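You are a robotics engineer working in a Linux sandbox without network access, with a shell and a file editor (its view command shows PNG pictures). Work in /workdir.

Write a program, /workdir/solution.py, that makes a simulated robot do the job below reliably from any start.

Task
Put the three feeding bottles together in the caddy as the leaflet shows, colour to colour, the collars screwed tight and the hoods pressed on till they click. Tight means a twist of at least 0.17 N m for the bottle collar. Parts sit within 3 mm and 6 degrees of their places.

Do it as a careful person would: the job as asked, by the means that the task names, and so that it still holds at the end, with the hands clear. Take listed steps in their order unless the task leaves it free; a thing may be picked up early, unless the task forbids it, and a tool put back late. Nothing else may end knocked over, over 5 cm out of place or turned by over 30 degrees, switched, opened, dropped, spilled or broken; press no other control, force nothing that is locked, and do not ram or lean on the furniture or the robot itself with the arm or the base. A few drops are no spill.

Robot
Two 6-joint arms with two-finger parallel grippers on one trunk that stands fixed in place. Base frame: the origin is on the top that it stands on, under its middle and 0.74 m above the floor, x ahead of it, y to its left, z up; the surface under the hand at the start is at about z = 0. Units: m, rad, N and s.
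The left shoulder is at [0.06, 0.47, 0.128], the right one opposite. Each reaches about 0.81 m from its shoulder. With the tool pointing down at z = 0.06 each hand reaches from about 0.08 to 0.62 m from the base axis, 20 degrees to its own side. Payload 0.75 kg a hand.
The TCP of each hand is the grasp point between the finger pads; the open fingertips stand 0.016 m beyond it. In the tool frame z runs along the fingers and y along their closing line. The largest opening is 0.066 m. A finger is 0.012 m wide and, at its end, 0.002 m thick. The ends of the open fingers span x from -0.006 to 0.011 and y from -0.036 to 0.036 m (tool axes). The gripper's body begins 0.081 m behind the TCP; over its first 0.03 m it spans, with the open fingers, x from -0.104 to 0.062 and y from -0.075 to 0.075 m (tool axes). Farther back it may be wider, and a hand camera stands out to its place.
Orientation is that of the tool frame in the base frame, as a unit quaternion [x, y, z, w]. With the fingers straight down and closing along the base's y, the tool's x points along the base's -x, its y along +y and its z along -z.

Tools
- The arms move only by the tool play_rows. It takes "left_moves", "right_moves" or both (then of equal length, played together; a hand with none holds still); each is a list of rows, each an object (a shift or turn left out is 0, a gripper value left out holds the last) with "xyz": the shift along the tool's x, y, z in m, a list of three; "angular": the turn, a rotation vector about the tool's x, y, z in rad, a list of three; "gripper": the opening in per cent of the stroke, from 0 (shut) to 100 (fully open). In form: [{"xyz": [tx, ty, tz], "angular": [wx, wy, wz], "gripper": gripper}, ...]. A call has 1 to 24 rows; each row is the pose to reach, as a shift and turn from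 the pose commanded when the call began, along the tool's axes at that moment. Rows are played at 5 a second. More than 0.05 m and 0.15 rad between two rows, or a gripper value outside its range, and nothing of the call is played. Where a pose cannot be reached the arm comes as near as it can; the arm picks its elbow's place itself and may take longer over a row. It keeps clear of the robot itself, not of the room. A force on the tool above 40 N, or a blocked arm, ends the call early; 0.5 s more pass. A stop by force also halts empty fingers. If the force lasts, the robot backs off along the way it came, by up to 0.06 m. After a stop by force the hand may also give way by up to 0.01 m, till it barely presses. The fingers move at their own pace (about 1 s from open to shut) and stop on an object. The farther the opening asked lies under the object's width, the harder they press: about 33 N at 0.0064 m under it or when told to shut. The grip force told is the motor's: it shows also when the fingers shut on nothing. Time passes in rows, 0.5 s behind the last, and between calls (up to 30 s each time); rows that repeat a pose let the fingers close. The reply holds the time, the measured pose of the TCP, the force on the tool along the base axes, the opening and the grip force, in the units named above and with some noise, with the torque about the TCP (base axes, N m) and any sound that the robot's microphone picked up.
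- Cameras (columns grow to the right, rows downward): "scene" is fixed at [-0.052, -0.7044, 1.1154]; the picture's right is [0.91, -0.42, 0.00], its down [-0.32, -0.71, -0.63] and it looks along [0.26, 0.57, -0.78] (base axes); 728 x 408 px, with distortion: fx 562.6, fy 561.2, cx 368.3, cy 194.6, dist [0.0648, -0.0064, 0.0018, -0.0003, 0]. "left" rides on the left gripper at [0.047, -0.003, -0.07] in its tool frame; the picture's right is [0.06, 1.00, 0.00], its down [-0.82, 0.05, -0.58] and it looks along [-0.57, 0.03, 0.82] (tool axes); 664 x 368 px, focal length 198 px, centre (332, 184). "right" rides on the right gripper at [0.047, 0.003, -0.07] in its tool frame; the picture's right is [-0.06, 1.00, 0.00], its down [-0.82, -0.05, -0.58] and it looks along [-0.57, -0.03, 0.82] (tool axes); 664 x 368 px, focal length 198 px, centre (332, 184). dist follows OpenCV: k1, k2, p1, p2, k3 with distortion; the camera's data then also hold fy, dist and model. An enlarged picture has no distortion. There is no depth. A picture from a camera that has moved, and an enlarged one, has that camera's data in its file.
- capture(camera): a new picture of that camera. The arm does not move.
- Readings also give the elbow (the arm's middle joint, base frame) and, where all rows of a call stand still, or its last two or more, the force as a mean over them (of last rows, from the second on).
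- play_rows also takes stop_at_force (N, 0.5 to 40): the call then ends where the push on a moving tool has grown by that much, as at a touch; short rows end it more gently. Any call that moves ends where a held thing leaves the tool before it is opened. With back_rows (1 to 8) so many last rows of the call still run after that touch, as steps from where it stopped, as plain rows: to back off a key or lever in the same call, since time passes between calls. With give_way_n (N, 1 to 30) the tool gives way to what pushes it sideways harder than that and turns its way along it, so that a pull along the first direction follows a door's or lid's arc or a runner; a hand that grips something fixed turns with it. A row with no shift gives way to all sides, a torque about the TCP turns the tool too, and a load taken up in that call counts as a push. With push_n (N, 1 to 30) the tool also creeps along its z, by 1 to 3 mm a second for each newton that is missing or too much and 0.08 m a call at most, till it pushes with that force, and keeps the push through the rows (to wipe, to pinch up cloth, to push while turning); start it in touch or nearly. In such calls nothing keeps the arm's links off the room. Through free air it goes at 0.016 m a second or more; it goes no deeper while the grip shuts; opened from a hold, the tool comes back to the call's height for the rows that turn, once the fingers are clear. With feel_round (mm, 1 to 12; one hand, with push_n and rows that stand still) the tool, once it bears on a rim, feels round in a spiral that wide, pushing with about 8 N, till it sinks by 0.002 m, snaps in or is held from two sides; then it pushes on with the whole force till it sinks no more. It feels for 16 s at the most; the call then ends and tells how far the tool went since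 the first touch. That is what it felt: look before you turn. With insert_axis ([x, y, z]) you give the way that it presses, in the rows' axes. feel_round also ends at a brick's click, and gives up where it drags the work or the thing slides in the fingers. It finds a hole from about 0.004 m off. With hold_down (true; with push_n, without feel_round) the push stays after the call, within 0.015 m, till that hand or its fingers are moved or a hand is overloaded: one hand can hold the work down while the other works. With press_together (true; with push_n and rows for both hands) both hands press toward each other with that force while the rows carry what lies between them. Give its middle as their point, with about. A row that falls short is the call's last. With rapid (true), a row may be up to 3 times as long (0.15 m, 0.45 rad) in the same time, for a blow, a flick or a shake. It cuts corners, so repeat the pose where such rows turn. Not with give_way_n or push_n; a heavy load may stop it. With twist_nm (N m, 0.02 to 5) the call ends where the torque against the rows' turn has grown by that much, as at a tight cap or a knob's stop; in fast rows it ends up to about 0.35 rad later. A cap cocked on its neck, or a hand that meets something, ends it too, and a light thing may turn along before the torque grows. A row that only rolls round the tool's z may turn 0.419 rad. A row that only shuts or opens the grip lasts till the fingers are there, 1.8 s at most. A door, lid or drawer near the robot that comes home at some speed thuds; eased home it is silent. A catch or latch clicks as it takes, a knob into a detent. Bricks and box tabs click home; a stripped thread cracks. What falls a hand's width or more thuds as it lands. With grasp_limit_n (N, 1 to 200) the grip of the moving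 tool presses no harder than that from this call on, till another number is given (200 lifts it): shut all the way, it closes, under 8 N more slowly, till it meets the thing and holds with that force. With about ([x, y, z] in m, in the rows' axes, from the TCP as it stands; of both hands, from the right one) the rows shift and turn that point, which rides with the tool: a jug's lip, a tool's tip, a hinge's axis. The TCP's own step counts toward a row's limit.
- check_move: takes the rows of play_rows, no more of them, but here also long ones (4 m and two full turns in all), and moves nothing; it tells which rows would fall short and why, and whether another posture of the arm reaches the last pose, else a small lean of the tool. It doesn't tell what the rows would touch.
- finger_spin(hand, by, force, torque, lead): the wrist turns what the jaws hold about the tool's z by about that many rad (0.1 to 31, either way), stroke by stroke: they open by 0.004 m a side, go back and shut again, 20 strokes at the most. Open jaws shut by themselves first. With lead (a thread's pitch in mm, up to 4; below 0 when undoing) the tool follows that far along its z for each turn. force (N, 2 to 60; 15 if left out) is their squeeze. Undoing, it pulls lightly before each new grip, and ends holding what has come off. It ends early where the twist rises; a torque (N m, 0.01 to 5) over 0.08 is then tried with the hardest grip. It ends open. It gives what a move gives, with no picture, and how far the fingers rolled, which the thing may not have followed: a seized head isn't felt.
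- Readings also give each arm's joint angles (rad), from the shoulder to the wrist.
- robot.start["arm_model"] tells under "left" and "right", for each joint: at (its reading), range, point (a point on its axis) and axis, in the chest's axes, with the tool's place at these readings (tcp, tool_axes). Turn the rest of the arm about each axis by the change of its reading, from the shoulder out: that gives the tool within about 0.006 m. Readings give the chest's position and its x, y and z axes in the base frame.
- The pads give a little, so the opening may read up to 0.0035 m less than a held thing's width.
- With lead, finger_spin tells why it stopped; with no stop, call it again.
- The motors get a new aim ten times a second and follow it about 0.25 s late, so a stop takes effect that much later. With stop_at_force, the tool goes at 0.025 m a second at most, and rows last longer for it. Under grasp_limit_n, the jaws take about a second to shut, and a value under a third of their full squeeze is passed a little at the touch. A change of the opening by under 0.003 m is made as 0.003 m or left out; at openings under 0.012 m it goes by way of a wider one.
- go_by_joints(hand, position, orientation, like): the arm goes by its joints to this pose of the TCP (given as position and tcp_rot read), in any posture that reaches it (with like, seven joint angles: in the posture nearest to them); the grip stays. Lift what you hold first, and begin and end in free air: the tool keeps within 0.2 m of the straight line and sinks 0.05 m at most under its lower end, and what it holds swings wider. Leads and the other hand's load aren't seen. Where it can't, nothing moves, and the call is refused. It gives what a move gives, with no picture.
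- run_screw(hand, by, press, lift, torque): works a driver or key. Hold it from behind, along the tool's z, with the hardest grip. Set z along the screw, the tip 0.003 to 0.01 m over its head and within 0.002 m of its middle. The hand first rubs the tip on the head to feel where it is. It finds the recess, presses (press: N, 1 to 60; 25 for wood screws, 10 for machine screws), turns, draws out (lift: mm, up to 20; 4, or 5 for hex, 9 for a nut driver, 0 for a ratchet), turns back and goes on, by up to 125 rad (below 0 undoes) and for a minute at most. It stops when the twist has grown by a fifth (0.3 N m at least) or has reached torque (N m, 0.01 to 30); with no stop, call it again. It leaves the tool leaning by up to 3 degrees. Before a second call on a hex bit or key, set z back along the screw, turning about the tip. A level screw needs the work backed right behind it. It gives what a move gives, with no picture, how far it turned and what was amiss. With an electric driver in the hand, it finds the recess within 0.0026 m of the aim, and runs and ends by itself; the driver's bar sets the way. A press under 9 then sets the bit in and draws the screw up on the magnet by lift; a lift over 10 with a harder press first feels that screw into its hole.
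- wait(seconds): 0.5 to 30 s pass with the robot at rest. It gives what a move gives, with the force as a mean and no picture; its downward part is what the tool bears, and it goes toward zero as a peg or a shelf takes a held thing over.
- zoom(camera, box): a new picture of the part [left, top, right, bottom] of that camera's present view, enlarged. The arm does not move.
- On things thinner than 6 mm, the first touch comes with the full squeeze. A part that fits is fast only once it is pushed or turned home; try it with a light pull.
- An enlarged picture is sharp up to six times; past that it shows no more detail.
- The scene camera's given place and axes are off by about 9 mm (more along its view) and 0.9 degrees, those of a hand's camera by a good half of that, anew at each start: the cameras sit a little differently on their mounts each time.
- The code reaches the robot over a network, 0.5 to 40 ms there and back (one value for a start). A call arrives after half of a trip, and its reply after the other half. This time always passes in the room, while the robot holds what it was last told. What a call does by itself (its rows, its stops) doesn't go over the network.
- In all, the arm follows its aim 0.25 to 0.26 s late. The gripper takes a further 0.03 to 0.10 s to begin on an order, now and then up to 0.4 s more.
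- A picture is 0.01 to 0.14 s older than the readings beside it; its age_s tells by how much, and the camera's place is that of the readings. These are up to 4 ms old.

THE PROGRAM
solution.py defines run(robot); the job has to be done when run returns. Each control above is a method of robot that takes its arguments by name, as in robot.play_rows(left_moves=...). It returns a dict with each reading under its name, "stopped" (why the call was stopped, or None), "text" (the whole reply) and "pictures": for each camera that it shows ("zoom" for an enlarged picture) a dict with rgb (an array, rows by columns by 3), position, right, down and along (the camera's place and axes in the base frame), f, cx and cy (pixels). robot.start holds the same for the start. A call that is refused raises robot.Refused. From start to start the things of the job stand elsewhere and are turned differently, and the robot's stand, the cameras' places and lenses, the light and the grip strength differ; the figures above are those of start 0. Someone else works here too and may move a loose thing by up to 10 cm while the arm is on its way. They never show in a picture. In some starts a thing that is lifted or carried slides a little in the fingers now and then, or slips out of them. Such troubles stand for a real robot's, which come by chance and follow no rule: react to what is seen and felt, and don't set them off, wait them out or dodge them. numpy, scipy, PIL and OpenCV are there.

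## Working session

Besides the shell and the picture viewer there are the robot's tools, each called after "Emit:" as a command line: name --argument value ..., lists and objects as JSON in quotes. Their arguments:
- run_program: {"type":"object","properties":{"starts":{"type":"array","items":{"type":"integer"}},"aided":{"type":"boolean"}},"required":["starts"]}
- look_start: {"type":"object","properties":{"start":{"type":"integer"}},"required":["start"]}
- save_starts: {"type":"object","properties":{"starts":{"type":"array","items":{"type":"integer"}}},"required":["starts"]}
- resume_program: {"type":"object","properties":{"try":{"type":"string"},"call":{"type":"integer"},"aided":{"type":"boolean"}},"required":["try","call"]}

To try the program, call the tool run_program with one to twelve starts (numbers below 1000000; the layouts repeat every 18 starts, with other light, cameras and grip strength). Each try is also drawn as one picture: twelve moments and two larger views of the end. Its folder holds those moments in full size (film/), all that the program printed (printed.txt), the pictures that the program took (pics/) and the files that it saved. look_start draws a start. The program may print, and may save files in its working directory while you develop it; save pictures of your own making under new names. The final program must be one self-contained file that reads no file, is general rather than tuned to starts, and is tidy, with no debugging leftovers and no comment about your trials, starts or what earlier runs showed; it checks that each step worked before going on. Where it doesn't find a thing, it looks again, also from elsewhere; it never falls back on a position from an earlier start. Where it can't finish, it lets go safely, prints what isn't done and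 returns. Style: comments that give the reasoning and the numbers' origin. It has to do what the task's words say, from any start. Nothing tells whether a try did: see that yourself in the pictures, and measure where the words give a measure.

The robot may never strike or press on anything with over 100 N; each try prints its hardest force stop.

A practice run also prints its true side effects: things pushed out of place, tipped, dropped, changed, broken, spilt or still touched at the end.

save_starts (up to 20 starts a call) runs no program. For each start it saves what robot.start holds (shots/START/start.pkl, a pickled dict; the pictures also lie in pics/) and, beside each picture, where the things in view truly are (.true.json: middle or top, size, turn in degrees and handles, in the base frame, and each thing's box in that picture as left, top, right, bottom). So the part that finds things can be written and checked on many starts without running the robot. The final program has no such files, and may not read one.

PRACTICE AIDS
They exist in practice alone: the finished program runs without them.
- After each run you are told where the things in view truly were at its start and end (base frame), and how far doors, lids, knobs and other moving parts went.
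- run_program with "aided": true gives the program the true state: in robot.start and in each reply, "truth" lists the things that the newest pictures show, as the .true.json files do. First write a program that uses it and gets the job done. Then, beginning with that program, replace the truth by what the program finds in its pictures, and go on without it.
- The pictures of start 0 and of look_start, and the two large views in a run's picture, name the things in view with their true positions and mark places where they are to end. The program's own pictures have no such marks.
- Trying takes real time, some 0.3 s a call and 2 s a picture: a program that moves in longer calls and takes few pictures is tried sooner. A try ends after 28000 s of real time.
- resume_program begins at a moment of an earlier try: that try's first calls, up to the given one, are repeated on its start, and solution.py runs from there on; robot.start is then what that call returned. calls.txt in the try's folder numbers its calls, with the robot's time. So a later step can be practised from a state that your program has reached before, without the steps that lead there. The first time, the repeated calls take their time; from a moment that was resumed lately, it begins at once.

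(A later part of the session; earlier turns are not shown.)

```bash
cd /workdir; cat src/a_arm.py src/b_see.py
```

```text
from collections import Counter, namedtuple
from contextlib import suppress
from functools import partial
from itertools import product

import cv2
import numpy as np
from scipy.spatial.transform import Rotation

UP = np.array([0., 0., 1.])
HANDS = ('left', 'right')


class Snag(Exception):
    """A step did not go as planned; it is tried again from a new look."""


class Missed(Snag):
    """The fingers have shut, and the part is not between them."""


# ---------------------------------------------------------------------------------------
# Arm geometry. Lengths are from the robot's arm model. Joints are listed from the
# shoulder out, without the fixed third one, and mirrored so that both arms count alike.
# ---------------------------------------------------------------------------------------
SHOULDER = {'left': np.array([.06, .47, .128]), 'right': np.array([.06, -.47, .128])}
MIRROR = {'left': np.array([-1, 1, 1, -1, 1, -1]), 'right': np.ones(6)}
UPPER_ARM, FOREARM, TOOL, ELBOW_KINK = .3059, .3, .1997, .1961
FULL_GAP = .066


def about_z(angle):
    c, s = np.cos(angle), np.sin(angle)
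    return np.array([[c, -s, 0], [s, c, 0], [0, 0, 1.]])


def about_y(angle):
    c, s = np.cos(angle), np.sin(angle)
    return np.array([[c, 0, s], [0, 1., 0], [-s, 0, c]])


def turned(vector):
    return Rotation.from_rotvec(vector).as_matrix()


def chain(hand, q):
    """The TCP, the tool's axes, and each joint's axis and a point on that axis."""
    base = about_z(q[0])
    forearm = base @ about_y(q[1] + q[2])
    rolled = forearm @ about_z(q[3])
    axes = rolled @ about_y(q[4]) @ about_z(q[5])
    shoulder = SHOULDER[hand]
    elbow = shoulder + UPPER_ARM * (base @ about_y(q[1] + ELBOW_KINK))[:, 2]
    wrist = elbow + FOREARM * forearm[:, 2]
    hinges = np.array([UP, base[:, 1], base[:, 1], forearm[:, 2], rolled[:, 1], axes[:, 2]])
    pivots = np.array([shoulder, shoulder, elbow, wrist, wrist, wrist])
    return wrist + TOOL * axes[:, 2], axes, hinges, pivots


def joints_for(hand, tcp, axes):
    """The elbow-up joint angles for a pose of the tool; None beyond the arm's length."""
    wrist = tcp - TOOL * axes[:, 2] - SHOULDER[hand]
    cosine = (wrist @ wrist - UPPER_ARM ** 2 - FOREARM ** 2) / (2 * UPPER_ARM * FOREARM)
    if abs(cosine) > 1:
        return None
    bearing, bend = np.arctan2(wrist[1], wrist[0]), np.arccos(cosine)
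    pitch = (np.arctan2(np.hypot(*wrist[:2]), wrist[2])
             - np.arctan2(FOREARM * np.sin(bend), UPPER_ARM + FOREARM * cosine))
    rest = (about_z(bearing) @ about_y(pitch + bend)).T @ axes
    roll = np.arctan2(rest[1, 2] * rest[0, 2], rest[0, 2] ** 2 + 1e-9)
    nod = np.arctan2(rest[0, 2] * np.cos(roll) + rest[1, 2] * np.sin(roll), rest[2, 2])
    rest = (about_z(roll) @ about_y(nod)).T @ rest
    return np.array([bearing, pitch - ELBOW_KINK, bend + ELBOW_KINK, roll, nod,
                     np.arctan2(rest[1, 0], rest[0, 0])])


# A stance is [radius, bearing, height, yaw, lean]: the TCP in polar terms about the
# shoulder, the tool's heading against that bearing, and how far the fingers lean from the
# vertical along that heading. The closing line is always level, as upright parts need.
def tool_axes(heading, lean):
    return about_z(heading) @ about_y(np.pi - lean)


def stance_at(hand, point, yaw, lean):
    dx, dy = point[:2] - SHOULDER[hand][:2]
    return np.array([np.hypot(dx, dy), np.arctan2(dy, dx), point[2], yaw, lean])


def stance_pose(hand, stance):
    radius, bearing, height, yaw, lean = stance
    x, y = SHOULDER[hand][:2] + radius * np.array([np.cos(bearing), np.sin(bearing)])
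    return np.array([x, y, height]), tool_axes(bearing + yaw, lean)


def stance_joints(hand, stance):
    return joints_for(hand, *stance_pose(hand, stance))


def friction_band(q):
    """Middle and half-width (rad) of the lead, command less reading, within which each
    joint sticks. Fitted to the resting errors of slow moves; it grows with the lever."""
    tool = TOOL * (np.sin(q[1] + q[2]) * np.cos(q[4])
                   + np.cos(q[1] + q[2]) * np.sin(q[4]) * np.cos(q[3]))
    lever = (UPPER_ARM * np.sin(q[1] + ELBOW_KINK) + FOREARM * np.sin(q[1] + q[2])
             + .3 * tool - .3)
    middle = np.array([0, -13.2 - 64 * lever, -6, 0, -1.5 - 20 * tool, 0])
    width = np.array([2.5, 13.7 + 31 * lever, 7, 2.7, 3.8, 3])
    return middle / 1000, width / 1000


# N m per rad, from how far the joints give under a known push.
STIFFNESS = np.array([150., 350., 350., 30., 80., 20.])


class Arm:
    """Moves one arm in true coordinates, making up for its offsets and its friction."""

    def __init__(self, robot, hand):
        self.robot, self.hand = robot, hand
        self.offsets = np.zeros(6)    # true joint angles less the read ones
        self.command = None           # rows count from this pose
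        self.load = None              # the thing between the fingers, in the tool's frame
        self.sighting = None          # how the hand's camera last saw it
        self.heard = ''               # the sounds since this was last cleared
        self.shunned = []             # joint angles that the robot would not go to
        self.note(robot.start)

    def note(self, reply):
        angles = np.delete(reply[self.hand + '_joint angles'], 2)
        self.reading = angles * MIRROR[self.hand]
        self.gap = reply[self.hand + '_finger_gap']
        self.moment = np.array(reply[self.hand + '_moment'])
        self.heard += str(reply.get('heard') or '')

    def pose(self):
        return chain(self.hand, self.reading + self.offsets)[:2]

    def carried(self):
        return self.load.out_of(*self.pose())

    def stance(self):
        tcp, axes = self.pose()
        stance = stance_at(self.hand, tcp, 0, 0)
        level = about_z(stance[1]).T @ axes
        stance[3] = np.arctan2(-level[0, 1], level[1, 1])
        fingers = about_z(stance[3]).T @ level[:, 2]
        stance[4] = np.arctan2(fingers[0], -fingers[2])
        return stance

    def anchor(self):
        """Commands the arm to where it is, so that the commanded pose is known again."""
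        self.command = chain(self.hand, self.reading + friction_band(self.reading)[0])[:2]
        like = np.insert(self.reading * MIRROR[self.hand], 2, 0)
        try:
            self.note(self.robot.go_by_joints(
                hand=self.hand, position=self.command[0].tolist(), like=like.tolist(),
                orientation=Rotation.from_matrix(self.command[1]).as_quat().tolist()))
        except self.robot.Refused:
            self.note(self.robot.wait(seconds=.5))

    def row_to(self, tcp, tool):
        origin, axes = self.command
        return {'xyz': ((tcp - origin) @ axes).tolist(),
                'angular': Rotation.from_matrix(axes.T @ tool).as_rotvec().tolist()}

    def send(self, rows, pose, **options):
        """Plays rows that end at that commanded pose."""
        reply = self.robot.play_rows(**{self.hand + '_moves': rows}, **options)
        short = 'out of reach' in reply['text']
        self.command = None if short or reply['stopped'] else pose
        self.note(reply)
        if short:
            self.shunned.append(joints_for(self.hand, *pose) + self.offsets)
        if self.command is None:
            raise Snag('the move ended early: %s' % (reply['stopped'] or 'out of reach'))

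    def play(self, commands, gap=None):
        """Plays joint commands as rows, with more rows between where a step is too long."""
        last, poses = joints_for(self.hand, *self.command), []
        for q in commands:
            (start, before), (goal, after) = chain(self.hand, last)[:2], chain(self.hand, q)[:2]
            turn = Rotation.from_matrix(before.T @ after).magnitude()
            count = 1 + int(max(np.linalg.norm(goal - start) / .049, turn / .147))
            poses += [chain(self.hand, step)[:2] for step in np.linspace(last, q, count + 1)[1:]]
            last = q
        while poses:
            rows = []
            for tcp, tool in poses[:24]:
                rows.append(self.row_to(tcp, tool))
                if gap is not None:
                    rows[-1]['gripper'] = 100 * min(gap / FULL_GAP, 1)
                if np.linalg.norm(rows[-1]['angular']) > 2.9:    # past pi it would be ambiguous
                    break
            self.send(rows, (tcp, tool))
            poses = poses[len(rows):]

    def glide(self, *goals, pace=.03, rest=0, ease=False, gap=None):
        """Goes through the stances, easing in and out of each, at about pace metres a row.
        rest adds standing rows, and ease one more that takes the lead off the joints."""
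        if self.command is None:
            self.anchor()
        stance, legs = self.stance(), []
        for goal in goals:
            legs += self.legs(stance, goal, pace)
            stance = goal
        commands, last = [], self.reading + self.offsets
        for leg in legs:
            if len(commands) + len(leg) + rest + ease > 23 and commands:
                self.play(commands, gap)
                commands = []
            for q in leg:
                # Each joint is led by its friction in the way that it has to go.
                way = np.where(np.abs(q - last) > 8e-4 / len(leg), np.sign(q - last), 0)
                commands.append(self.lead(q, way))
                last = q
        self.play(commands + commands[-1:] * rest + [self.lead(last, 0)] * ease, gap)

    def legs(self, start, goal, pace):
        """True joint angles from one stance to another, in pieces that fit into a call."""
        change = goal - start
        way = np.linalg.norm([change[0], change[1] * max(start[0], goal[0]), change[2]])
        turn = np.hypot(change[1] + change[3], change[4])
        # Easing peaks at 1.5 times the mean speed, and a row may turn by 0.15 rad.
        count = int(np.ceil(max(way / pace, turn / .092))) + 1
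        if count > 20:
            middle = (start + goal) / 2
            return self.legs(start, middle, pace) + self.legs(middle, goal, pace)
        shares = np.arange(1, count + 1) / count
        leg = [stance_joints(self.hand, start + change * s * s * (3 - 2 * s)) for s in shares]
        if any(q is None for q in leg):
            raise Snag('the way leads out of reach')
        return [leg]

    def lead(self, q, way, push=0.):
        """The command that brings the joints to the true angles q."""
        middle, width = friction_band(q)
        tcp, _, hinges, pivots = chain(self.hand, q)
        torque = -push * np.cross(hinges, tcp - pivots)[:, 2]
        return q - self.offsets + middle + way * width + torque / STIFFNESS

    def settle(self, goal, pace=.02, tolerance=8e-4):
        """Goes to a stance, and takes out what the friction has left of the error."""
        for _ in range(3):
            self.glide(goal, pace=pace)
            error = self.pose()[0] - stance_pose(self.hand, goal)[0]
            if np.linalg.norm(error * [1, 1, .5]) < tolerance:
                break

    def inch(self, change):
        """Turns joints by a little, and leaves all of them at ease."""
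        q = self.reading + self.offsets
        way = np.where(np.abs(change) > 6e-4, np.sign(change), 0)
        count = 1 + int(np.abs(change).max() / .012)
        rows = [self.lead(q + change * (i + 1) / count, way) for i in range(count)]
        self.play(rows + [rows[-1], self.lead(q + change, 0)])

    def lean_on(self, stance, push):
        """Builds up a downward push (N) on what holds the tool at that stance."""
        start = joints_for(self.hand, *self.command)
        way = np.array([0, 1, 1, 0, 0, 0]) * (push > 0)
        goal = self.lead(stance_joints(self.hand, stance), way, push)
        self.play(list(np.linspace(start, goal, 5)[1:]) + [goal])

    def roll(self, angle, step=.4, rest=0):
        """Turns the last joint alone; the other commands stay as they are."""
        angles = np.linspace(0, angle, int(np.ceil(abs(angle) / step)) + 1)[1:]
        rows = [{'angular': [0, 0, a]} for a in angles.tolist() + [angle] * rest]
        self.send(rows, (self.command[0], self.command[1] @ about_z(angle)))

    def grip(self, gap, force=200):
        """Opens or shuts the fingers, with the joints at ease so that they can give."""
        if self.command is None:
            self.anchor()
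        tcp, tool = chain(self.hand, self.lead(self.reading + self.offsets, 0))[:2]
        row = self.row_to(tcp, tool)
        # Only a row that does nothing but grip lasts till the fingers are there.
        rows = [row] + [dict(row, gripper=100 * min(gap / FULL_GAP, 1))] * 3
        self.send(rows, (tcp, tool), grasp_limit_n=force)


# ---------------------------------------------------------------------------------------
# The parts. All are round, so each is told by its profile: (radius, height) in mm from the
# foot up, fitted to its outline in close pictures. Of a clear bottle only the coloured
# band shows well; it is a thin ring, and the glass counts only as hiding what is behind.
# ---------------------------------------------------------------------------------------
PROFILE = {kind: np.array(points) / 1000 for kind, points in {
    'ring': [(32, 4.6), (31.9, 33.7), (27.4, 33.7), (27.3, 4.6)],
    'bottle': [(26.1, 68.7), (26.1, 82.6), (26, 82.6), (26, 68.7)],
    'glass': [(26, 0), (26, 92), (19, 101), (19, 112)],
    'vent': [(11.7, 0), (14.8, 5.2), (14.8, 20.1), (18.5, 20.1), (18.5, 27.2), (10.2, 27.2),
             (10.2, 30.5), (9, 31.3)],
    'teat': [(18.5, 0), (18.5, 3.2), (14, 3.2), (13.8, 10), (12.1, 16.6), (6.6, 22),
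             (5.3, 27.7), (6, 32.7), (4.1, 37.4)],
    'collar': [(26, 0), (26, 15.6), (22.1, 15.6), (22.1, 25.8)],
    'hood': [(25.4, 0), (25.1, 15.1), (21.7, 37.5), (13.8, 46.5), (1.9, 48.1)]}.items()}
HOLLOW = ('ring', 'bottle')
# The tilts (degrees) at which a fallen part can rest: the flats of its profile's hull.
FALLEN = {'ring': (), 'bottle': (90, 180), 'vent': (76, 90, 180), 'teat': (113,),
          'collar': (90, 111, 180), 'hood': (91, 99, 139, 180)}
# Hue ranges in degrees, and the least saturation. The amber teats count as orange.
TINTS = {'orange': (20, 88, .3), 'green': (120, 188, .2), 'blue': (195, 250, .2),
         'purple': (280, 345, .2)}
TINT_NUMBER = {colour: number for number, colour in enumerate(TINTS, 1)}
COLOURS = ('green', 'orange', 'purple')
PLAIN = ('vent', 'teat')      # these are alike for all three bottles
KINDS = {'green': ('ring', 'bottle', 'collar', 'hood'), 'blue': ('vent',),
         'purple': ('ring', 'bottle', 'collar', 'hood'),
         'orange': ('ring', 'bottle', 'collar', 'hood', 'teat')}


def on_the_top(points):
    """Whether points lie over the part of the table that the arms can work on."""
    x, y = points[..., 0], points[..., 1]
    return (x > -.02) & (np.hypot(x - .06, np.abs(y) - .47) < .78) & (np.abs(y) < .76)


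class Thing:
    """A part or a ring of the caddy. frame holds its axes, with any squash by the grip."""

    def __init__(self, kind, colour, foot, frame=np.eye(3)):
< truncated lines 321-374 >
...     slope = (r1 - r0) / (z1 - z0)
        radius, growth = r0 + slope * (start[2] - z0), slope * rise
        a = (step[:, :2] ** 2).sum(1, keepdims=True) - growth ** 2 + 1e-15
        b = (step[:, :2] @ start[:2])[:, None] - radius * growth
        c = start[:2] @ start[:2] - radius ** 2
        t = np.array([first, last, np.clip(-b / a, first, last)])
        hit = ((last > first) & (((a * t + 2 * b) * t + c).min(0) < 0)).any(1)
        if profile is PROFILE[self.kind] and self.kind in HOLLOW:
            ends = [np.hypot(*(start[:2] + t * step[:, :2]).T) for t in (t0, t1)]
            hit &= np.maximum(*ends) > profile[-1, 0]
        return hit

    def outline(self, eye, pixel):
        """Points where the sight lines from eye graze the thing, about 2.5 pixels (each
        that many metres wide) apart, and the outward normals there."""
        profile, inverse = PROFILE[self.kind], np.linalg.inv(self.frame)
        x, y, high = inverse @ (eye - self.foot)
        away = max(np.hypot(x, y), 1e-6)
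        sides = np.diff(profile, axis=0)
        lengths = np.linalg.norm(sides, axis=1)
        faces = np.vstack([[0, -1], sides[:, ::-1] * [1, -1] / lengths[:, None],
                           [0, -1 if self.kind in HOLLOW else 1]])
        # A rim is on the outline where one of its two faces is seen and the other is not.
        count = int(np.clip(2.5 * self.radius / pixel, 20, 64))
        angles = (np.arange(count) + .5) * 2 * np.pi / count
        before, after = [f[:, :1] * (away * np.cos(angles) - profile[:, :1])
                         + f[:, 1:] * (high - profile[:, 1:]) for f in (faces[:-1], faces[1:])]
        convex = faces[:-1, 0] * faces[1:, 1] > faces[:-1, 1] * faces[1:, 0]
        rims, spots = np.nonzero((before * after < 0) & convex[:, None])
        before, after = before[rims, spots, None], after[rims, spots, None]
        normals = [np.abs(after) * faces[rims] + np.abs(before) * faces[rims + 1]]
        places, angles = [profile[rims]], [angles[spots]]
        # A wall is on the outline along the two lines where it turns out of sight.
        for corner, side, length, face in zip(profile, sides, lengths, faces[1:]):
            reach = face @ (corner - [0, high])
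            if face[0] > .05 and abs(reach) < face[0] * away:
                count = int(np.clip(length * away / np.hypot(away, high) / pixel / 2.5, 1, 12))
                shares = (np.arange(2 * count) // 2 + .5) / count
                places.append(corner + shares[:, None] * side)
                normals.append(np.tile(face, (2 * count, 1)))
                angles.append(np.tile([1, -1], count) * np.arccos(reach / face[0] / away))
        angles = np.concatenate(angles)
        spin = about_z(np.arctan2(y, x))
        points, normals = [
            np.c_[v[:, 0] * np.cos(angles), v[:, 0] * np.sin(angles), v[:, 1]] @ spin.T
            for v in (np.vstack(places), np.vstack(normals))]
        normals = normals @ inverse
        normals /= np.linalg.norm(normals, axis=1, keepdims=True)
        # The band shows from outside only.
        shown = away * np.cos(angles) > (.0259 if self.kind == 'bottle' else -np.inf)
        return (self.foot + points @ self.frame.T)[shown], normals[shown]


class Picture:
    """A picture sorted into tints, with the best known pose of its camera."""

    def __init__(self, shot, eye, axes):
        self.eye, self.axes, self.focal = eye, axes, shot['f']
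        self.centre = np.array([shot['cx'], shot['cy']]) - .5
        image = cv2.GaussianBlur(np.asarray(shot['rgb'], np.float32), (0, 0), .7)
        self.size = np.array(image.shape[1::-1])
        # The table is grey, so it tells the colour cast and the level of light.
        grid = np.mgrid[4:self.size[0]:8, 4:self.size[1]:8].reshape(2, -1).T
        samples = image[grid[:, 1], grid[:, 0]]
        level = samples.mean(1)
        table = (level > .5 * np.percentile(level, 90)) & (np.ptp(samples, axis=1) < .25 * level)
        within = table & on_the_top(self.ground(grid))
        white = np.median(samples[within if within.sum() > 50 else table], axis=0)
        red, green, blue = cv2.split(image * (128 / white).astype(np.float32))
        self.grey = (red + green + blue) / 3
        self.chroma = cv2.merge([red - green, (red + green) / 2 - blue])
        strength, hue = cv2.cartToPolar(*cv2.split(self.chroma), angleInDegrees=True)
        saturation = strength / (self.grey + 15)
        # Toward its outline a glossy part mirrors the table, and keeps only a faint tint.
        self.tint, self.faint = np.zeros((2, *self.grey.shape), np.uint8)
        for colour, (low, high, least) in TINTS.items():
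            hued = (hue > low) & (hue < high)
            self.tint[hued & (saturation > least)] = TINT_NUMBER[colour]
            self.faint[hued & (saturation > .4 * least)] = TINT_NUMBER[colour]
        # Fingers and arms are black; nothing is known of what lies behind them.
        self.dark = (self.grey < 58) & (self.tint == 0)

    def project(self, points):
        """Pixels and depths of points."""
        seen = (points - self.eye) @ self.axes
        depth = np.maximum(seen[..., 2], 1e-4)
        return seen[..., :2] / depth[..., None] * self.focal + self.centre, depth

    def rays(self, pixels):
        flat = (np.asarray(pixels) - self.centre) / self.focal
        return flat @ self.axes[:, :2].T + self.axes[:, 2]

    def ground(self, pixels, height=0.):
        """Where the pixels' sight lines come down to that height."""
        rays = self.rays(pixels)
        return self.eye + rays * (height - self.eye[2]) / np.minimum(rays[..., 2:], -1e-3)

    def at(self, layer, pixels):
        """The layer's values at the nearest pixels."""
        u, v = np.moveaxis(np.clip(np.rint(pixels), 0, self.size - 1).astype(int), -1, 0)
        return layer[v, u]

    def holds(self, pixels, margin):
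        return ((pixels > margin) & (pixels < self.size - 1 - margin)).all(-1)

    def trace(self, thing, others):
        """The thing's outline where it should show: points, normals, pixels, the normals in
        the picture, metres per pixel, and the share of the whole outline that this is."""
        depth = self.project(thing.middle())[1]
        points, normals = thing.outline(self.eye, depth / self.focal)
        pixels, depths = self.project(points)
        across = (normals @ self.axes)[:, :2]
        spread = np.linalg.norm(across, axis=1)
        across /= spread[:, None]
        inner, outer = self.rays(pixels - across), self.rays(pixels + 2 * across)
        edge = (thing.blocks(self.eye, inner, coloured=True)
                & ~thing.blocks(self.eye, outer, coloured=True))
        shown = edge & self.holds(pixels, 4) & (depths > .015)
        sight = thing.middle() - self.eye
        for other in others:
            line = other.foot + other.frame[:, 2] * other.height / 2 - self.eye
            along = line @ sight / (sight @ sight)
            if line @ line - along * line @ sight > (other.size + .035 * abs(along)) ** 2:
                continue
            for rays in (inner, outer):
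                shown &= ~other.blocks(self.eye, rays, far=depths[:, None] - .003)
            if other.colour == thing.colour:
                shown &= ~other.blocks(self.eye, outer, coloured=True)
        metres = depths * spread / self.focal
        return (*[v[shown] for v in (points, normals, pixels, across, metres)],
                shown.sum() / max(edge.sum(), 1))

    def slide(self, things, others, window):
        """The shift in the picture, up to window pixels, that lays the outlines best on
        their tints: the tint just inside them and not just outside."""
        stride = 1 + int(window / 14)
        steps = np.arange(-int(window / stride), int(window / stride) + 1) * stride
        shifts = np.stack(np.meshgrid(steps, steps), -1).reshape(-1, 1, 2)
        score = np.zeros(len(shifts))
        for thing in things:
            rest = [other for other in others + things if other is not thing]
            _, _, pixels, across, _, _ = self.trace(thing, rest)
            inside, outside = [self.at(self.tint, pixels + side * across + shifts)
                               == TINT_NUMBER[thing.colour] for side in (-1.2, 2 + stride)]
            score += (inside & ~outside).sum(1)
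        nearness = 1 - .15 * np.linalg.norm(shifts[:, 0], axis=1) / window
        return shifts[np.argmax((score + .01) * nearness), 0]

    def edges(self, colour, pixels, across, reach):
        """How far out from each pixel the tint ends (to a fraction of a pixel), whether
        such an end was found, and whether something black is beside it."""
        steps = np.arange(-reach - 2.5, reach + 2.6, .5)
        lines = (pixels[:, None] + steps[:, None] * across[:, None]).astype(np.float32)
        hue = np.radians(np.mean(TINTS[colour][:2]))
        value = cv2.remap(self.chroma, lines, None, cv2.INTER_LINEAR,
                          borderMode=cv2.BORDER_REPLICATE) @ [np.cos(hue), np.sin(hue)]
        tinted = self.at(self.faint, lines) == TINT_NUMBER[colour]
        drop = value[:, 3:-7] + value[:, 4:-6] - value[:, 6:-4] - value[:, 7:-3]
        ends = (tinted[:, 1:-9] | tinted[:, 3:-7]) & (value[:, 10:] < .6 * value[:, 2:-8])
        score = np.where(ends, drop, 0) * (1 - .3 * np.abs(steps[5:-5]) / reach)
        rows, best = np.arange(len(pixels)), score.argmax(1)
        near = np.clip(best[:, None] + np.arange(-2, 3), 1, drop.shape[1] - 2)
        peak = near[rows, drop[rows[:, None], near].argmax(1)]
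        left, middle, right = [drop[rows, peak + k] for k in (-1, 0, 1)]
        offset = steps[5 + peak] + .25 * np.clip(
            (left - right) / np.minimum(left - 2 * middle + right, -1e-6), -1, 1)
        found = (score[rows, best] > 5) & (middle >= np.maximum(left, right))
        beside = pixels + (np.where(found, offset, 0) + 2.5)[:, None] * across
        return offset, found, self.at(self.dark, beside)

    def fit(self, thing, others, spread, axes=np.eye(3), shift=(0, 0), held=False):
        """A copy of the thing, moved so that its outline lies on the picture's edges.

        spread says how far it may be off along and about the axes, and in its squash along
        the second axis. The copy carries the covariance of that, the share of its outline
        that should show (shown), and the share of this that was found (support)."""
        pixel, depth = self.project(thing.middle())
        change = np.zeros(8)      # the last number is a common bias of the edges, in pixels
        change[:3] = (self.rays(pixel + shift) - self.rays(pixel)) * depth @ axes
        prior = np.diag(1 / np.r_[spread, .25] ** 2)
        for reach in (4, 3, 2, None):
            squash = np.eye(3) + change[6] * np.outer(axes[:, 1], axes[:, 1])
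            copy = thing.moved(thing.foot + axes @ change[:3],
                               turned(axes @ change[3:6]) @ squash @ thing.frame)
            points, normals, pixels, across, metres, share = self.trace(copy, others)
            copy.shown = copy.support = copy.count = 0
            if len(points) < 6:
                return copy
            offset, found, black = self.edges(thing.colour, pixels, across, reach or 2)
            # A held part stands out against the fingers; others are cut off by them.
            clear = ~(black & ~found if held else black)
            found &= clear
            if reach is None or found.sum() < max(5, .35 * clear.sum()):
                break
            arm, normals = (points - copy.foot)[found] @ axes, normals[found] @ axes
            slopes = np.c_[normals, np.cross(arm, normals), arm[:, 1] * normals[:, 1]]
            slopes = np.c_[slopes / metres[found, None], np.ones(len(arm))]
            wanted = offset[found] + .17 + slopes[:, :7] @ change[:7]
            noise = np.hypot(.45, 1.5e-4 / metres[found])
            for scale in (6, 3, 2, 1.5):
                weight = 1 / (noise ** 2 + ((wanted - slopes @ change) / scale) ** 2)
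                covariance = np.linalg.inv(slopes.T * weight @ slopes + prior)
                change = covariance @ (slopes.T @ (weight * wanted))
        copy.shown = share * clear.mean()
        if reach is None:
            copy.count = (found & (np.abs(offset) < .8 + 4e-4 / metres)).sum()
            copy.support, copy.covariance = copy.count / max(clear.sum(), 1), covariance
        return copy

    def drift(self, colour, edge, across, others):
        """How far (pixels) a held part's edges have left the places noted for them. It is no
        drift that a soft part gets wider or narrower between the fingers."""
        plain = np.ones(len(edge), bool)
        for other in others:
            for step in (0, 6) if other.colour == colour else ():
                plain &= ~other.blocks(self.eye, self.rays(edge + step * across))
        if plain.sum() < 15:
            return 0.
        offset, found, _ = self.edges(colour, edge[plain], across[plain], 4)
        if found.mean() < .5:
            return np.inf
        widening = ((edge - edge.mean(0)) * across)[plain, 0][found]
        rest = offset[found] - np.outer(np.arange(-.12, .121, .005), widening)
        return np.percentile(np.abs(rest), 70, axis=1).min()

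    def covers(self, thing, others):
        """Whether the thing's tint is there, 3 mm inside its outline: a test that holds
        where the edges are too faint to be fitted."""
        points, normals = self.trace(thing, others)[:2]
        pixels = self.project(points - .003 * normals)[0]
        tints = self.at(self.faint, pixels)[~self.at(self.dark, pixels)]
        return (tints == TINT_NUMBER[thing.colour]).sum() > .8 * max(len(tints), 8)

    def looks_right(self, thing):
        """Collar and hood look alike from above, but the collar has a dark hole."""
        if thing.kind not in ('collar', 'hood') or not thing.upright:
            return True
        angles = np.arange(12) * np.pi / 6
        circle = np.c_[np.cos(angles), np.sin(angles), np.zeros(12)]
        top = thing.foot + UP * (.024 if thing.kind == 'collar' else .04)
        hole, rim = [np.median(self.at(self.grey, self.project(top + r * circle)[0]))
                     for r in (.005, .0185)]
        return (hole < .8 * rim) == (thing.kind == 'collar')

    def glass_contrast(self, bottle):
        """How plainly the walls of a bottle's lower half show. Its band looks the same
        whichever way it lies, but on the side of the neck there are no such walls."""
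        side = np.cross(bottle.frame[:, 2], bottle.middle() - self.eye)
        spine = bottle.foot + np.outer(np.linspace(0, .05, 11), bottle.frame[:, 2])
        steps = np.outer([-1, 1], np.linspace(.022, .031, 10))[..., None]
        lines = self.project(spine[:, None, None] + steps * side / np.linalg.norm(side))[0]
        shown = (self.holds(lines, 1) & ~self.at(self.dark, lines)).all(-1)
        return np.median(np.ptp(self.at(self.grey, lines), axis=-1)[shown]) if shown.any() else 0.
```

```bash
cd /workdir; sed -n 40,100p src/b_see.py; cat src/c_world.py
```

```text
    """A part or a ring of the caddy. frame holds its axes, with any squash by the grip."""

    def __init__(self, kind, colour, foot, frame=np.eye(3)):
        self.kind, self.colour, self.foot, self.frame = kind, colour, np.array(foot), frame
        self.solid = PROFILE['glass' if kind == 'bottle' else kind]
        self.radius, self.height = self.solid.max(0)
        self.size = np.hypot(self.radius, self.height / 2)
        self.upright = frame[2, 2] > .9
        self.trust = 0.       # rises when it is seen, falls when it is missed
        self.stack = []       # of a ring: the parts put into it, from the bottle up
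        self.ring = None      # of a part: the ring that it has been put into
        self.fast = False     # of such a part: it is known to be seated, tight or clicked
        self.turn = 0.        # of a collar: how far it has been screwed on

    def __str__(self):
        return self.kind if self.kind in PLAIN else self.colour + ' ' + self.kind

    def group(self):
        """All that shifts together with the thing."""
        ring = self.ring or self
        return [ring] + ring.stack

    def moved(self, foot, frame=None):
        return Thing(self.kind, self.colour, foot, self.frame if frame is None else frame)

    def within(self, origin, axes):
        """The thing as told in another frame; out_of leads back."""
        return self.moved((self.foot - origin) @ axes, axes.T @ self.frame)

    def out_of(self, origin, axes):
        return self.moved(origin + axes @ self.foot, axes @ self.frame)

    def middle(self):
        return self.foot + self.frame[:, 2] * PROFILE[self.kind][:, 1].mean()

    def lowest(self):
        return self.foot[2] + (self.solid @ [-np.hypot(*self.frame[2, :2]), self.frame[2, 2]]).min()

    def posts(self):
        """x, y, radius and top of upright posts that together hold the thing."""
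        if self.upright:
            return [(*self.foot[:2], self.radius, self.foot[2] + self.height)]
        spine = self.foot + np.outer(np.linspace(.15, .85, 4) * self.height, self.frame[:, 2])
        return [(x, y, self.radius + .001, z + self.radius) for x, y, z in spine]

    def blocks(self, eye, rays, far=1e3, coloured=False):
        """Which rays, eye + t * ray with t up to far, meet the thing or its coloured part."""
        profile = PROFILE[self.kind] if coloured else self.solid
        inverse = np.linalg.inv(self.frame)
        start, step = inverse @ (eye - self.foot), rays @ inverse.T
        rise = np.where(np.abs(step[:, 2:]) < 1e-9, 1e-9, step[:, 2:])
        walls = np.diff(profile[:, 1]) > 0
        (r0, z0), (r1, z1) = profile[:-1][walls].T, profile[1:][walls].T
        t0, t1 = (z0 - start[2]) / rise, (z1 - start[2]) / rise
        first, last = np.maximum(np.minimum(t0, t1), 0), np.minimum(np.maximum(t0, t1), far)
        # Inside a piece of cone, a t^2 + 2 b t + c is below zero.
        slope = (r1 - r0) / (z1 - z0)
        radius, growth = r0 + slope * (start[2] - z0), slope * rise
        a = (step[:, :2] ** 2).sum(1, keepdims=True) - growth ** 2 + 1e-15
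        b = (step[:, :2] @ start[:2])[:, None] - radius * growth
        c = start[:2] @ start[:2] - radius ** 2


# ---------------------------------------------------------------------------------------
# What is where. One Kalman filter holds the arms' joint offsets, the cameras' mounting
# errors and the places of all things, so that every picture improves all of them.
# ---------------------------------------------------------------------------------------
FIRST_STATE = {'left': 0, 'right': 12, 'scene': 24}
JITTER = slice(30, 36)        # what is left of one picture's error of pose
JITTER_SPREAD = np.r_[[7e-4] * 3, [2e-3] * 3]


def loose_spread(picture, thing):
    """For a thing on a level top whose place is left to the picture alone."""
    place = .08 * np.linalg.norm(thing.foot - picture.eye)
    return np.array([place, place, place, 1e-4, 1e-4, 1e-4 if thing.upright else .3, 1e-4])


def fallen_poses(kind, colour):
    """The part in each of the ways in which it can lie, about 20 degrees apart."""
    for tilt in FALLEN[kind]:
        for heading in np.arange(0, 2 * np.pi, np.pi / 8) if tilt < 180 else [0]:
            part = Thing(kind, colour, np.zeros(3), about_z(heading) @ about_y(np.radians(tilt)))
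            yield part.moved(-UP * part.lowest())


class World:
    def __init__(self, robot, arms):
        self.robot, self.arms = robot, arms
        self.things = []      # all but the held ones, in the order of their x, y in the state
        # Sized after the errors told for the readings and for the cameras.
        arm = [.02, .02, .02, .04, .04, .06] + [.004] * 3 + [.008] * 3
        spread = np.r_[arm, arm, [.008] * 3, [.012] * 3, JITTER_SPREAD]
        self.state, self.covariance = np.zeros(36), np.diag(spread ** 2)
        self.leaflet = None   # x, y, yaw and width of its front foot
        self.mounts = {}
        for hand, arm in arms.items():
            tcp, axes = arm.pose()
            eye, view = self.told_pose(robot.start['pictures'][hand])
            self.mounts[hand] = (eye - tcp) @ axes, axes.T @ view

    @staticmethod
    def told_pose(shot):
        return (np.array(shot['position']),
                Rotation.from_matrix(np.c_[shot['right'], shot['down'], shot['along']]).as_matrix())

    def camera(self, name, shot, state):
        """The camera's true place and axes by the state, and how they (shift, turn) change
        with it."""
        eye, view = self.told_pose(shot)
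        first, slopes = FIRST_STATE[name], np.zeros((6, len(state)))
        if name == 'scene':
            axes, errors = np.eye(3), state[first:first + 6]
            slopes[:, first:first + 6] = np.eye(6)
        else:
            place, turn = self.mounts[name]
            read = joints_for(name, eye - view @ turn.T @ place, view @ turn.T)
            tcp, axes, hinges, pivots = chain(name, read + state[first:first + 6])
            eye, view, errors = tcp + axes @ place, axes @ turn, state[first + 6:first + 12]
            slopes[:, first:first + 6] = np.c_[np.cross(hinges, eye - pivots), hinges].T
            slopes[:, first + 6:first + 12] = np.kron(np.eye(2), axes)
        slopes[:, JITTER] = np.eye(6)
        jitter = state[JITTER]
        return (eye + axes @ errors[:3] + jitter[:3],
                turned(axes @ errors[3:] + jitter[3:]) @ view, slopes)

    def tool_in(self, picture, hand):
        """The TCP and the tool's axes that go with the pose of that hand's picture."""
        errors = self.state[FIRST_STATE[hand] + 6:FIRST_STATE[hand] + 12]
        place, turn = self.mounts[hand]
        axes = picture.axes @ (turned(errors[3:]) @ turn).T
        return picture.eye - axes @ (place + errors[:3]), axes

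    def slot(self, thing):
        first = 36 + 2 * self.things.index(thing)
        return np.array([first, first + 1])

    def add(self, thing, spread):
        """spread is the doubt in its place: for a part in the caddy, against what it is on."""
        self.things.append(thing)
        self.state = np.r_[self.state, thing.foot[:2]]
        self.covariance = np.pad(self.covariance, (0, 2))
        if thing.ring:
            base = self.slot(thing.group()[-2])
            self.covariance[-2:] = self.covariance[base]
            self.covariance[:, -2:] = self.covariance[:, base]
        self.loosen([thing], spread)

    def remove(self, thing):
        kept = np.delete(np.arange(len(self.state)), self.slot(thing))
        self.state, self.covariance = self.state[kept], self.covariance[np.ix_(kept, kept)]
        self.things.remove(thing)

    def loosen(self, things, spread):
        """Allows that the things have shifted together by about that much."""
        for slots in np.array([self.slot(thing) for thing in things]).T:
            self.covariance[np.ix_(slots, slots)] += spread ** 2

    def expect(self, name, shot, things, state):
        """The things' feet in the camera's axes, and how these change with the state."""
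        eye, view, slopes = self.camera(name, shot, state)
        feet, rows = [], []
        for thing in things:
            slot = self.slot(thing)
            line = np.r_[state[slot], thing.foot[2]] - eye
            row = np.cross(line, slopes[3:].T).T - slopes[:3]
            row[[0, 1], slot] += 1
            feet.append(line @ view)
            rows.append(view.T @ row)
        return np.concatenate(feet), np.vstack(rows)

    def correct(self, name, shot, picture, fits, may_shift):
        """Takes in the fitted things. One that disagrees with the rest has been shifted, if
        may_shift, or else is left out. Returns the things that agreed."""
        things, freed = list(fits), []
        while things:
            seen = np.concatenate([(fits[t].foot - picture.eye) @ picture.axes for t in things])
            noise = np.zeros((len(seen), len(seen)))
            for i, thing in enumerate(things):
                floor = np.hypot(2e-4, .2 * seen[3 * i + 2] / picture.focal)
                noise[3 * i:3 * i + 3, 3 * i:3 * i + 3] = (
                    picture.axes.T @ fits[thing].covariance[:3, :3] @ picture.axes
                    + floor ** 2 * np.eye(3))
            state = self.state
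            for _ in range(3):
                expected, slopes = self.expect(name, shot, things, state)
                weight = np.linalg.inv(slopes @ self.covariance @ slopes.T + noise)
                pull = weight @ (seen - expected + slopes @ (state - self.state))
                state = self.state + self.covariance @ slopes.T @ pull
            blocks = [slice(i, i + 3) for i in range(0, len(seen), 3)]
            misfit = [pull[b] @ np.linalg.solve(weight[b, b], pull[b]) for b in blocks]
            worst = things[int(np.argmax(misfit))]
            if max(misfit) < 22:      # chi-square with three degrees: rarely passed by chance
                gain = self.covariance @ slopes.T
                shrunk = self.covariance - gain @ weight @ gain.T
                self.adopt(state, (shrunk + shrunk.T) / 2)
                picture.eye, picture.axes, _ = self.camera(name, shot, state)
                break
            if may_shift and worst not in freed:
                freed.append(worst)
                self.loosen(worst.group(), .004)
            else:
                things.remove(worst)
        return things

    def adopt(self, state, covariance):
        self.state, self.covariance = state, covariance
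        for thing in self.things:
            thing.foot = np.r_[state[self.slot(thing)], thing.foot[2]]
        for hand, arm in self.arms.items():
            arm.offsets = state[FIRST_STATE[hand]:FIRST_STATE[hand] + 6]

    def others(self, *but):
        held = [arm.carried() for arm in self.arms.values() if arm.load]
        return [thing for thing in self.things if thing not in but] + held

    def see(self, name, shot, search=True):
        """Takes in a picture, and with search looks for new things in it too. The picture is
        returned, with the things that it confirms as .seen."""
        self.state[JITTER] = self.covariance[JITTER] = self.covariance[:, JITTER] = 0
        self.covariance[JITTER, JITTER] = np.diag(JITTER_SPREAD ** 2)
        if name != 'scene':       # the offsets change a little with the posture
            joints = FIRST_STATE[name] + np.arange(6)
            self.covariance[joints, joints] += 3e-4 ** 2
        eye, view, slopes = self.camera(name, shot, self.state)
        picture = Picture(shot, eye, view)
        if np.trace((slopes @ self.covariance @ slopes.T)[3:, 3:]) > .012 ** 2:
            # While the camera's pose is vague, only things that are one of a kind can be
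            # told apart. They set it right for the rest.
            single = [t for t in self.things if t.kind not in PLAIN]
            fits = self.follow(name, shot, picture, single)
            self.correct(name, shot, picture, {t: f for t, f in fits.items() if sound(f)}, False)
        fits = self.follow(name, shot, picture, self.things)
        good = {t: f for t, f in fits.items() if sound(f) and (t.ring or picture.looks_right(f))}
        picture.seen = self.correct(name, shot, picture, good, True)
        for thing, fit in fits.items():
            if thing in picture.seen:
                thing.trust = min(thing.trust + 1, 3)
            elif fit.shown > .6 and fit.support < .4:
                thing.trust -= 2
                if len(thing.group()) > 1 and not set(thing.group()) & set(picture.seen):
                    self.loosen(thing.group(), .01)       # the caddy may have been shifted
        if search:
            self.discover(name, shot, picture)
        for thing in list(self.things):
            if (thing.trust < 0 and len(thing.group()) == 1
                    or not (thing.upright or self.lacks(thing.kind, thing.colour, 1))):
                self.remove(thing)
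        return picture

    def lacks(self, kind, colour, trust=np.inf):
        """Whether there are more such things than are held, are in use in the caddy, or are
        known with more than that trust to stand on the table."""
        known = [arm.load for arm in self.arms.values() if arm.load]
        known += [t for t in self.things if len(t.group()) > 1 or t.upright and t.trust > trust]
        count = sum((t.kind, t.colour) == (kind, colour) for t in known)
        return count < (len(COLOURS) if kind in PLAIN else 1)

    def follow(self, name, shot, picture, things):
        """Fits each upright thing in view, looking as widely as its place is in doubt.
        Fallen ones may still roll, and are discovered afresh in each picture."""
        fits = {}
        for thing in things:
            pixel, depth = picture.project(thing.middle())
            if thing.upright and picture.holds(pixel, -15) and depth > .03:
                rows = self.expect(name, shot, [thing], self.state)[1]
                doubt = np.sqrt(np.trace((rows @ self.covariance @ rows.T)[:2, :2]))
                window = np.clip(3 * doubt * picture.focal / depth, 4, 45)
                others = self.others(thing)
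                shift = picture.slide([thing], others, window)
                fits[thing] = picture.fit(thing, others, loose_spread(picture, thing), shift=shift)
        return fits

    def discover(self, name, shot, picture):
        """Tries the profiles on each patch of tint that no known thing accounts for."""
        found = {}
        for colour in TINTS:
            patch = (picture.tint == TINT_NUMBER[colour]).astype(np.uint8)
            count, labels, stats, middles = cv2.connectedComponentsWithStats(patch)
            for label in np.nonzero(stats[:, 4] >= 25)[0][1:]:
                spot = picture.ground(middles[label], .03)
                scale = picture.focal / picture.project(spot)[1]
                if not (on_the_top(spot) and 8e-5 < stats[label, 4] / scale ** 2 < .02):
                    continue
                if self.leaflet is not None and leaflet_distance(self.leaflet, picture.ground(
                        middles[label], .075)) < -.01:
                    continue
                left, top, width, height = stats[label, :4]
                pixels = np.argwhere(labels[top:top + height, left:left + width] == label)
                pixels = pixels[::1 + len(pixels) // 300, ::-1] + [left, top]
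                known = np.zeros(len(pixels), bool)
                for thing in self.others():
                    if thing not in self.things or thing.colour == colour and (
                            thing in picture.seen or thing.ring):
                        known |= thing.blocks(picture.eye, picture.rays(pixels))
                if known.mean() < .7:
                    found.update(self.identify(picture, colour, pixels[~known]))
        agreed = self.correct(name, shot, picture, found, False)
        for thing in found:
            near = [t for t in self.things if t is not thing and not t.ring
                    and np.linalg.norm((t.middle() - thing.middle())[:2]) < .03]
            if thing not in agreed or any(t in picture.seen or t.stack for t in near):
                self.remove(thing)
                continue
            for stale in near:
                stale.trust = -1
            thing.trust = 1
            picture.seen.append(thing)

    def identify(self, picture, colour, pixels):
        """Adds the thing that fits these pixels best, if one fits well."""
        others = [t for t in self.others() if t in picture.seen or t.ring or t not in self.things]
        poses = [Thing(k, colour, np.zeros(3)) for k in KINDS[colour] if self.lacks(k, colour)]
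        for kind in KINDS[colour]:
            # A part that is missing after the first survey may have fallen over.
            if self.leaflet is not None and self.lacks(kind, colour, 1):
                poses += fallen_poses(kind, colour)
        best, best_score = None, .68
        for pose in poses:
            middle = pose.middle()
            guess = pose.moved(pose.foot - middle + picture.ground(pixels.mean(0), middle[2]))
            shift = picture.slide([guess], others, max(4, np.ptp(pixels, axis=0).max() / 2))
            guess.foot += picture.ground(pixels.mean(0) + shift, middle[2]) - guess.middle()
            fit = picture.fit(guess, others, loose_spread(picture, guess))
            if fit.shown < .6 or fit.count < 12 or not on_the_top(fit.foot):
                continue
            # A wrong profile fits only nearer or farther than the table is.
            score = fit.support - 2 * abs((fit.foot - pose.foot)[2] / picture.eye[2])
            if not pose.upright and leaflet_distance(self.leaflet, fit.middle()) < 0:
                continue
            if not pose.upright:      # among so many poses, one may fit a piece of the patch
                score -= .5 - .5 * fit.blocks(picture.eye, picture.rays(pixels), 1e3, True).mean()
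            if not pose.upright and pose.kind == 'bottle':
                score -= .2 - .01 * min(picture.glass_contrast(fit), 20)
            if score > best_score and picture.looks_right(fit):
                best, best_score = (fit.moved(np.r_[fit.foot[:2], pose.foot[2]]), fit), score
        if best is None:
            return {}
        self.add(best[0], .05)
        return dict([best])


def sound(fit):
    """Whether enough of the outline was found to go by."""
    return fit.support > .65 and fit.count >= 10 and fit.shown > .2
```

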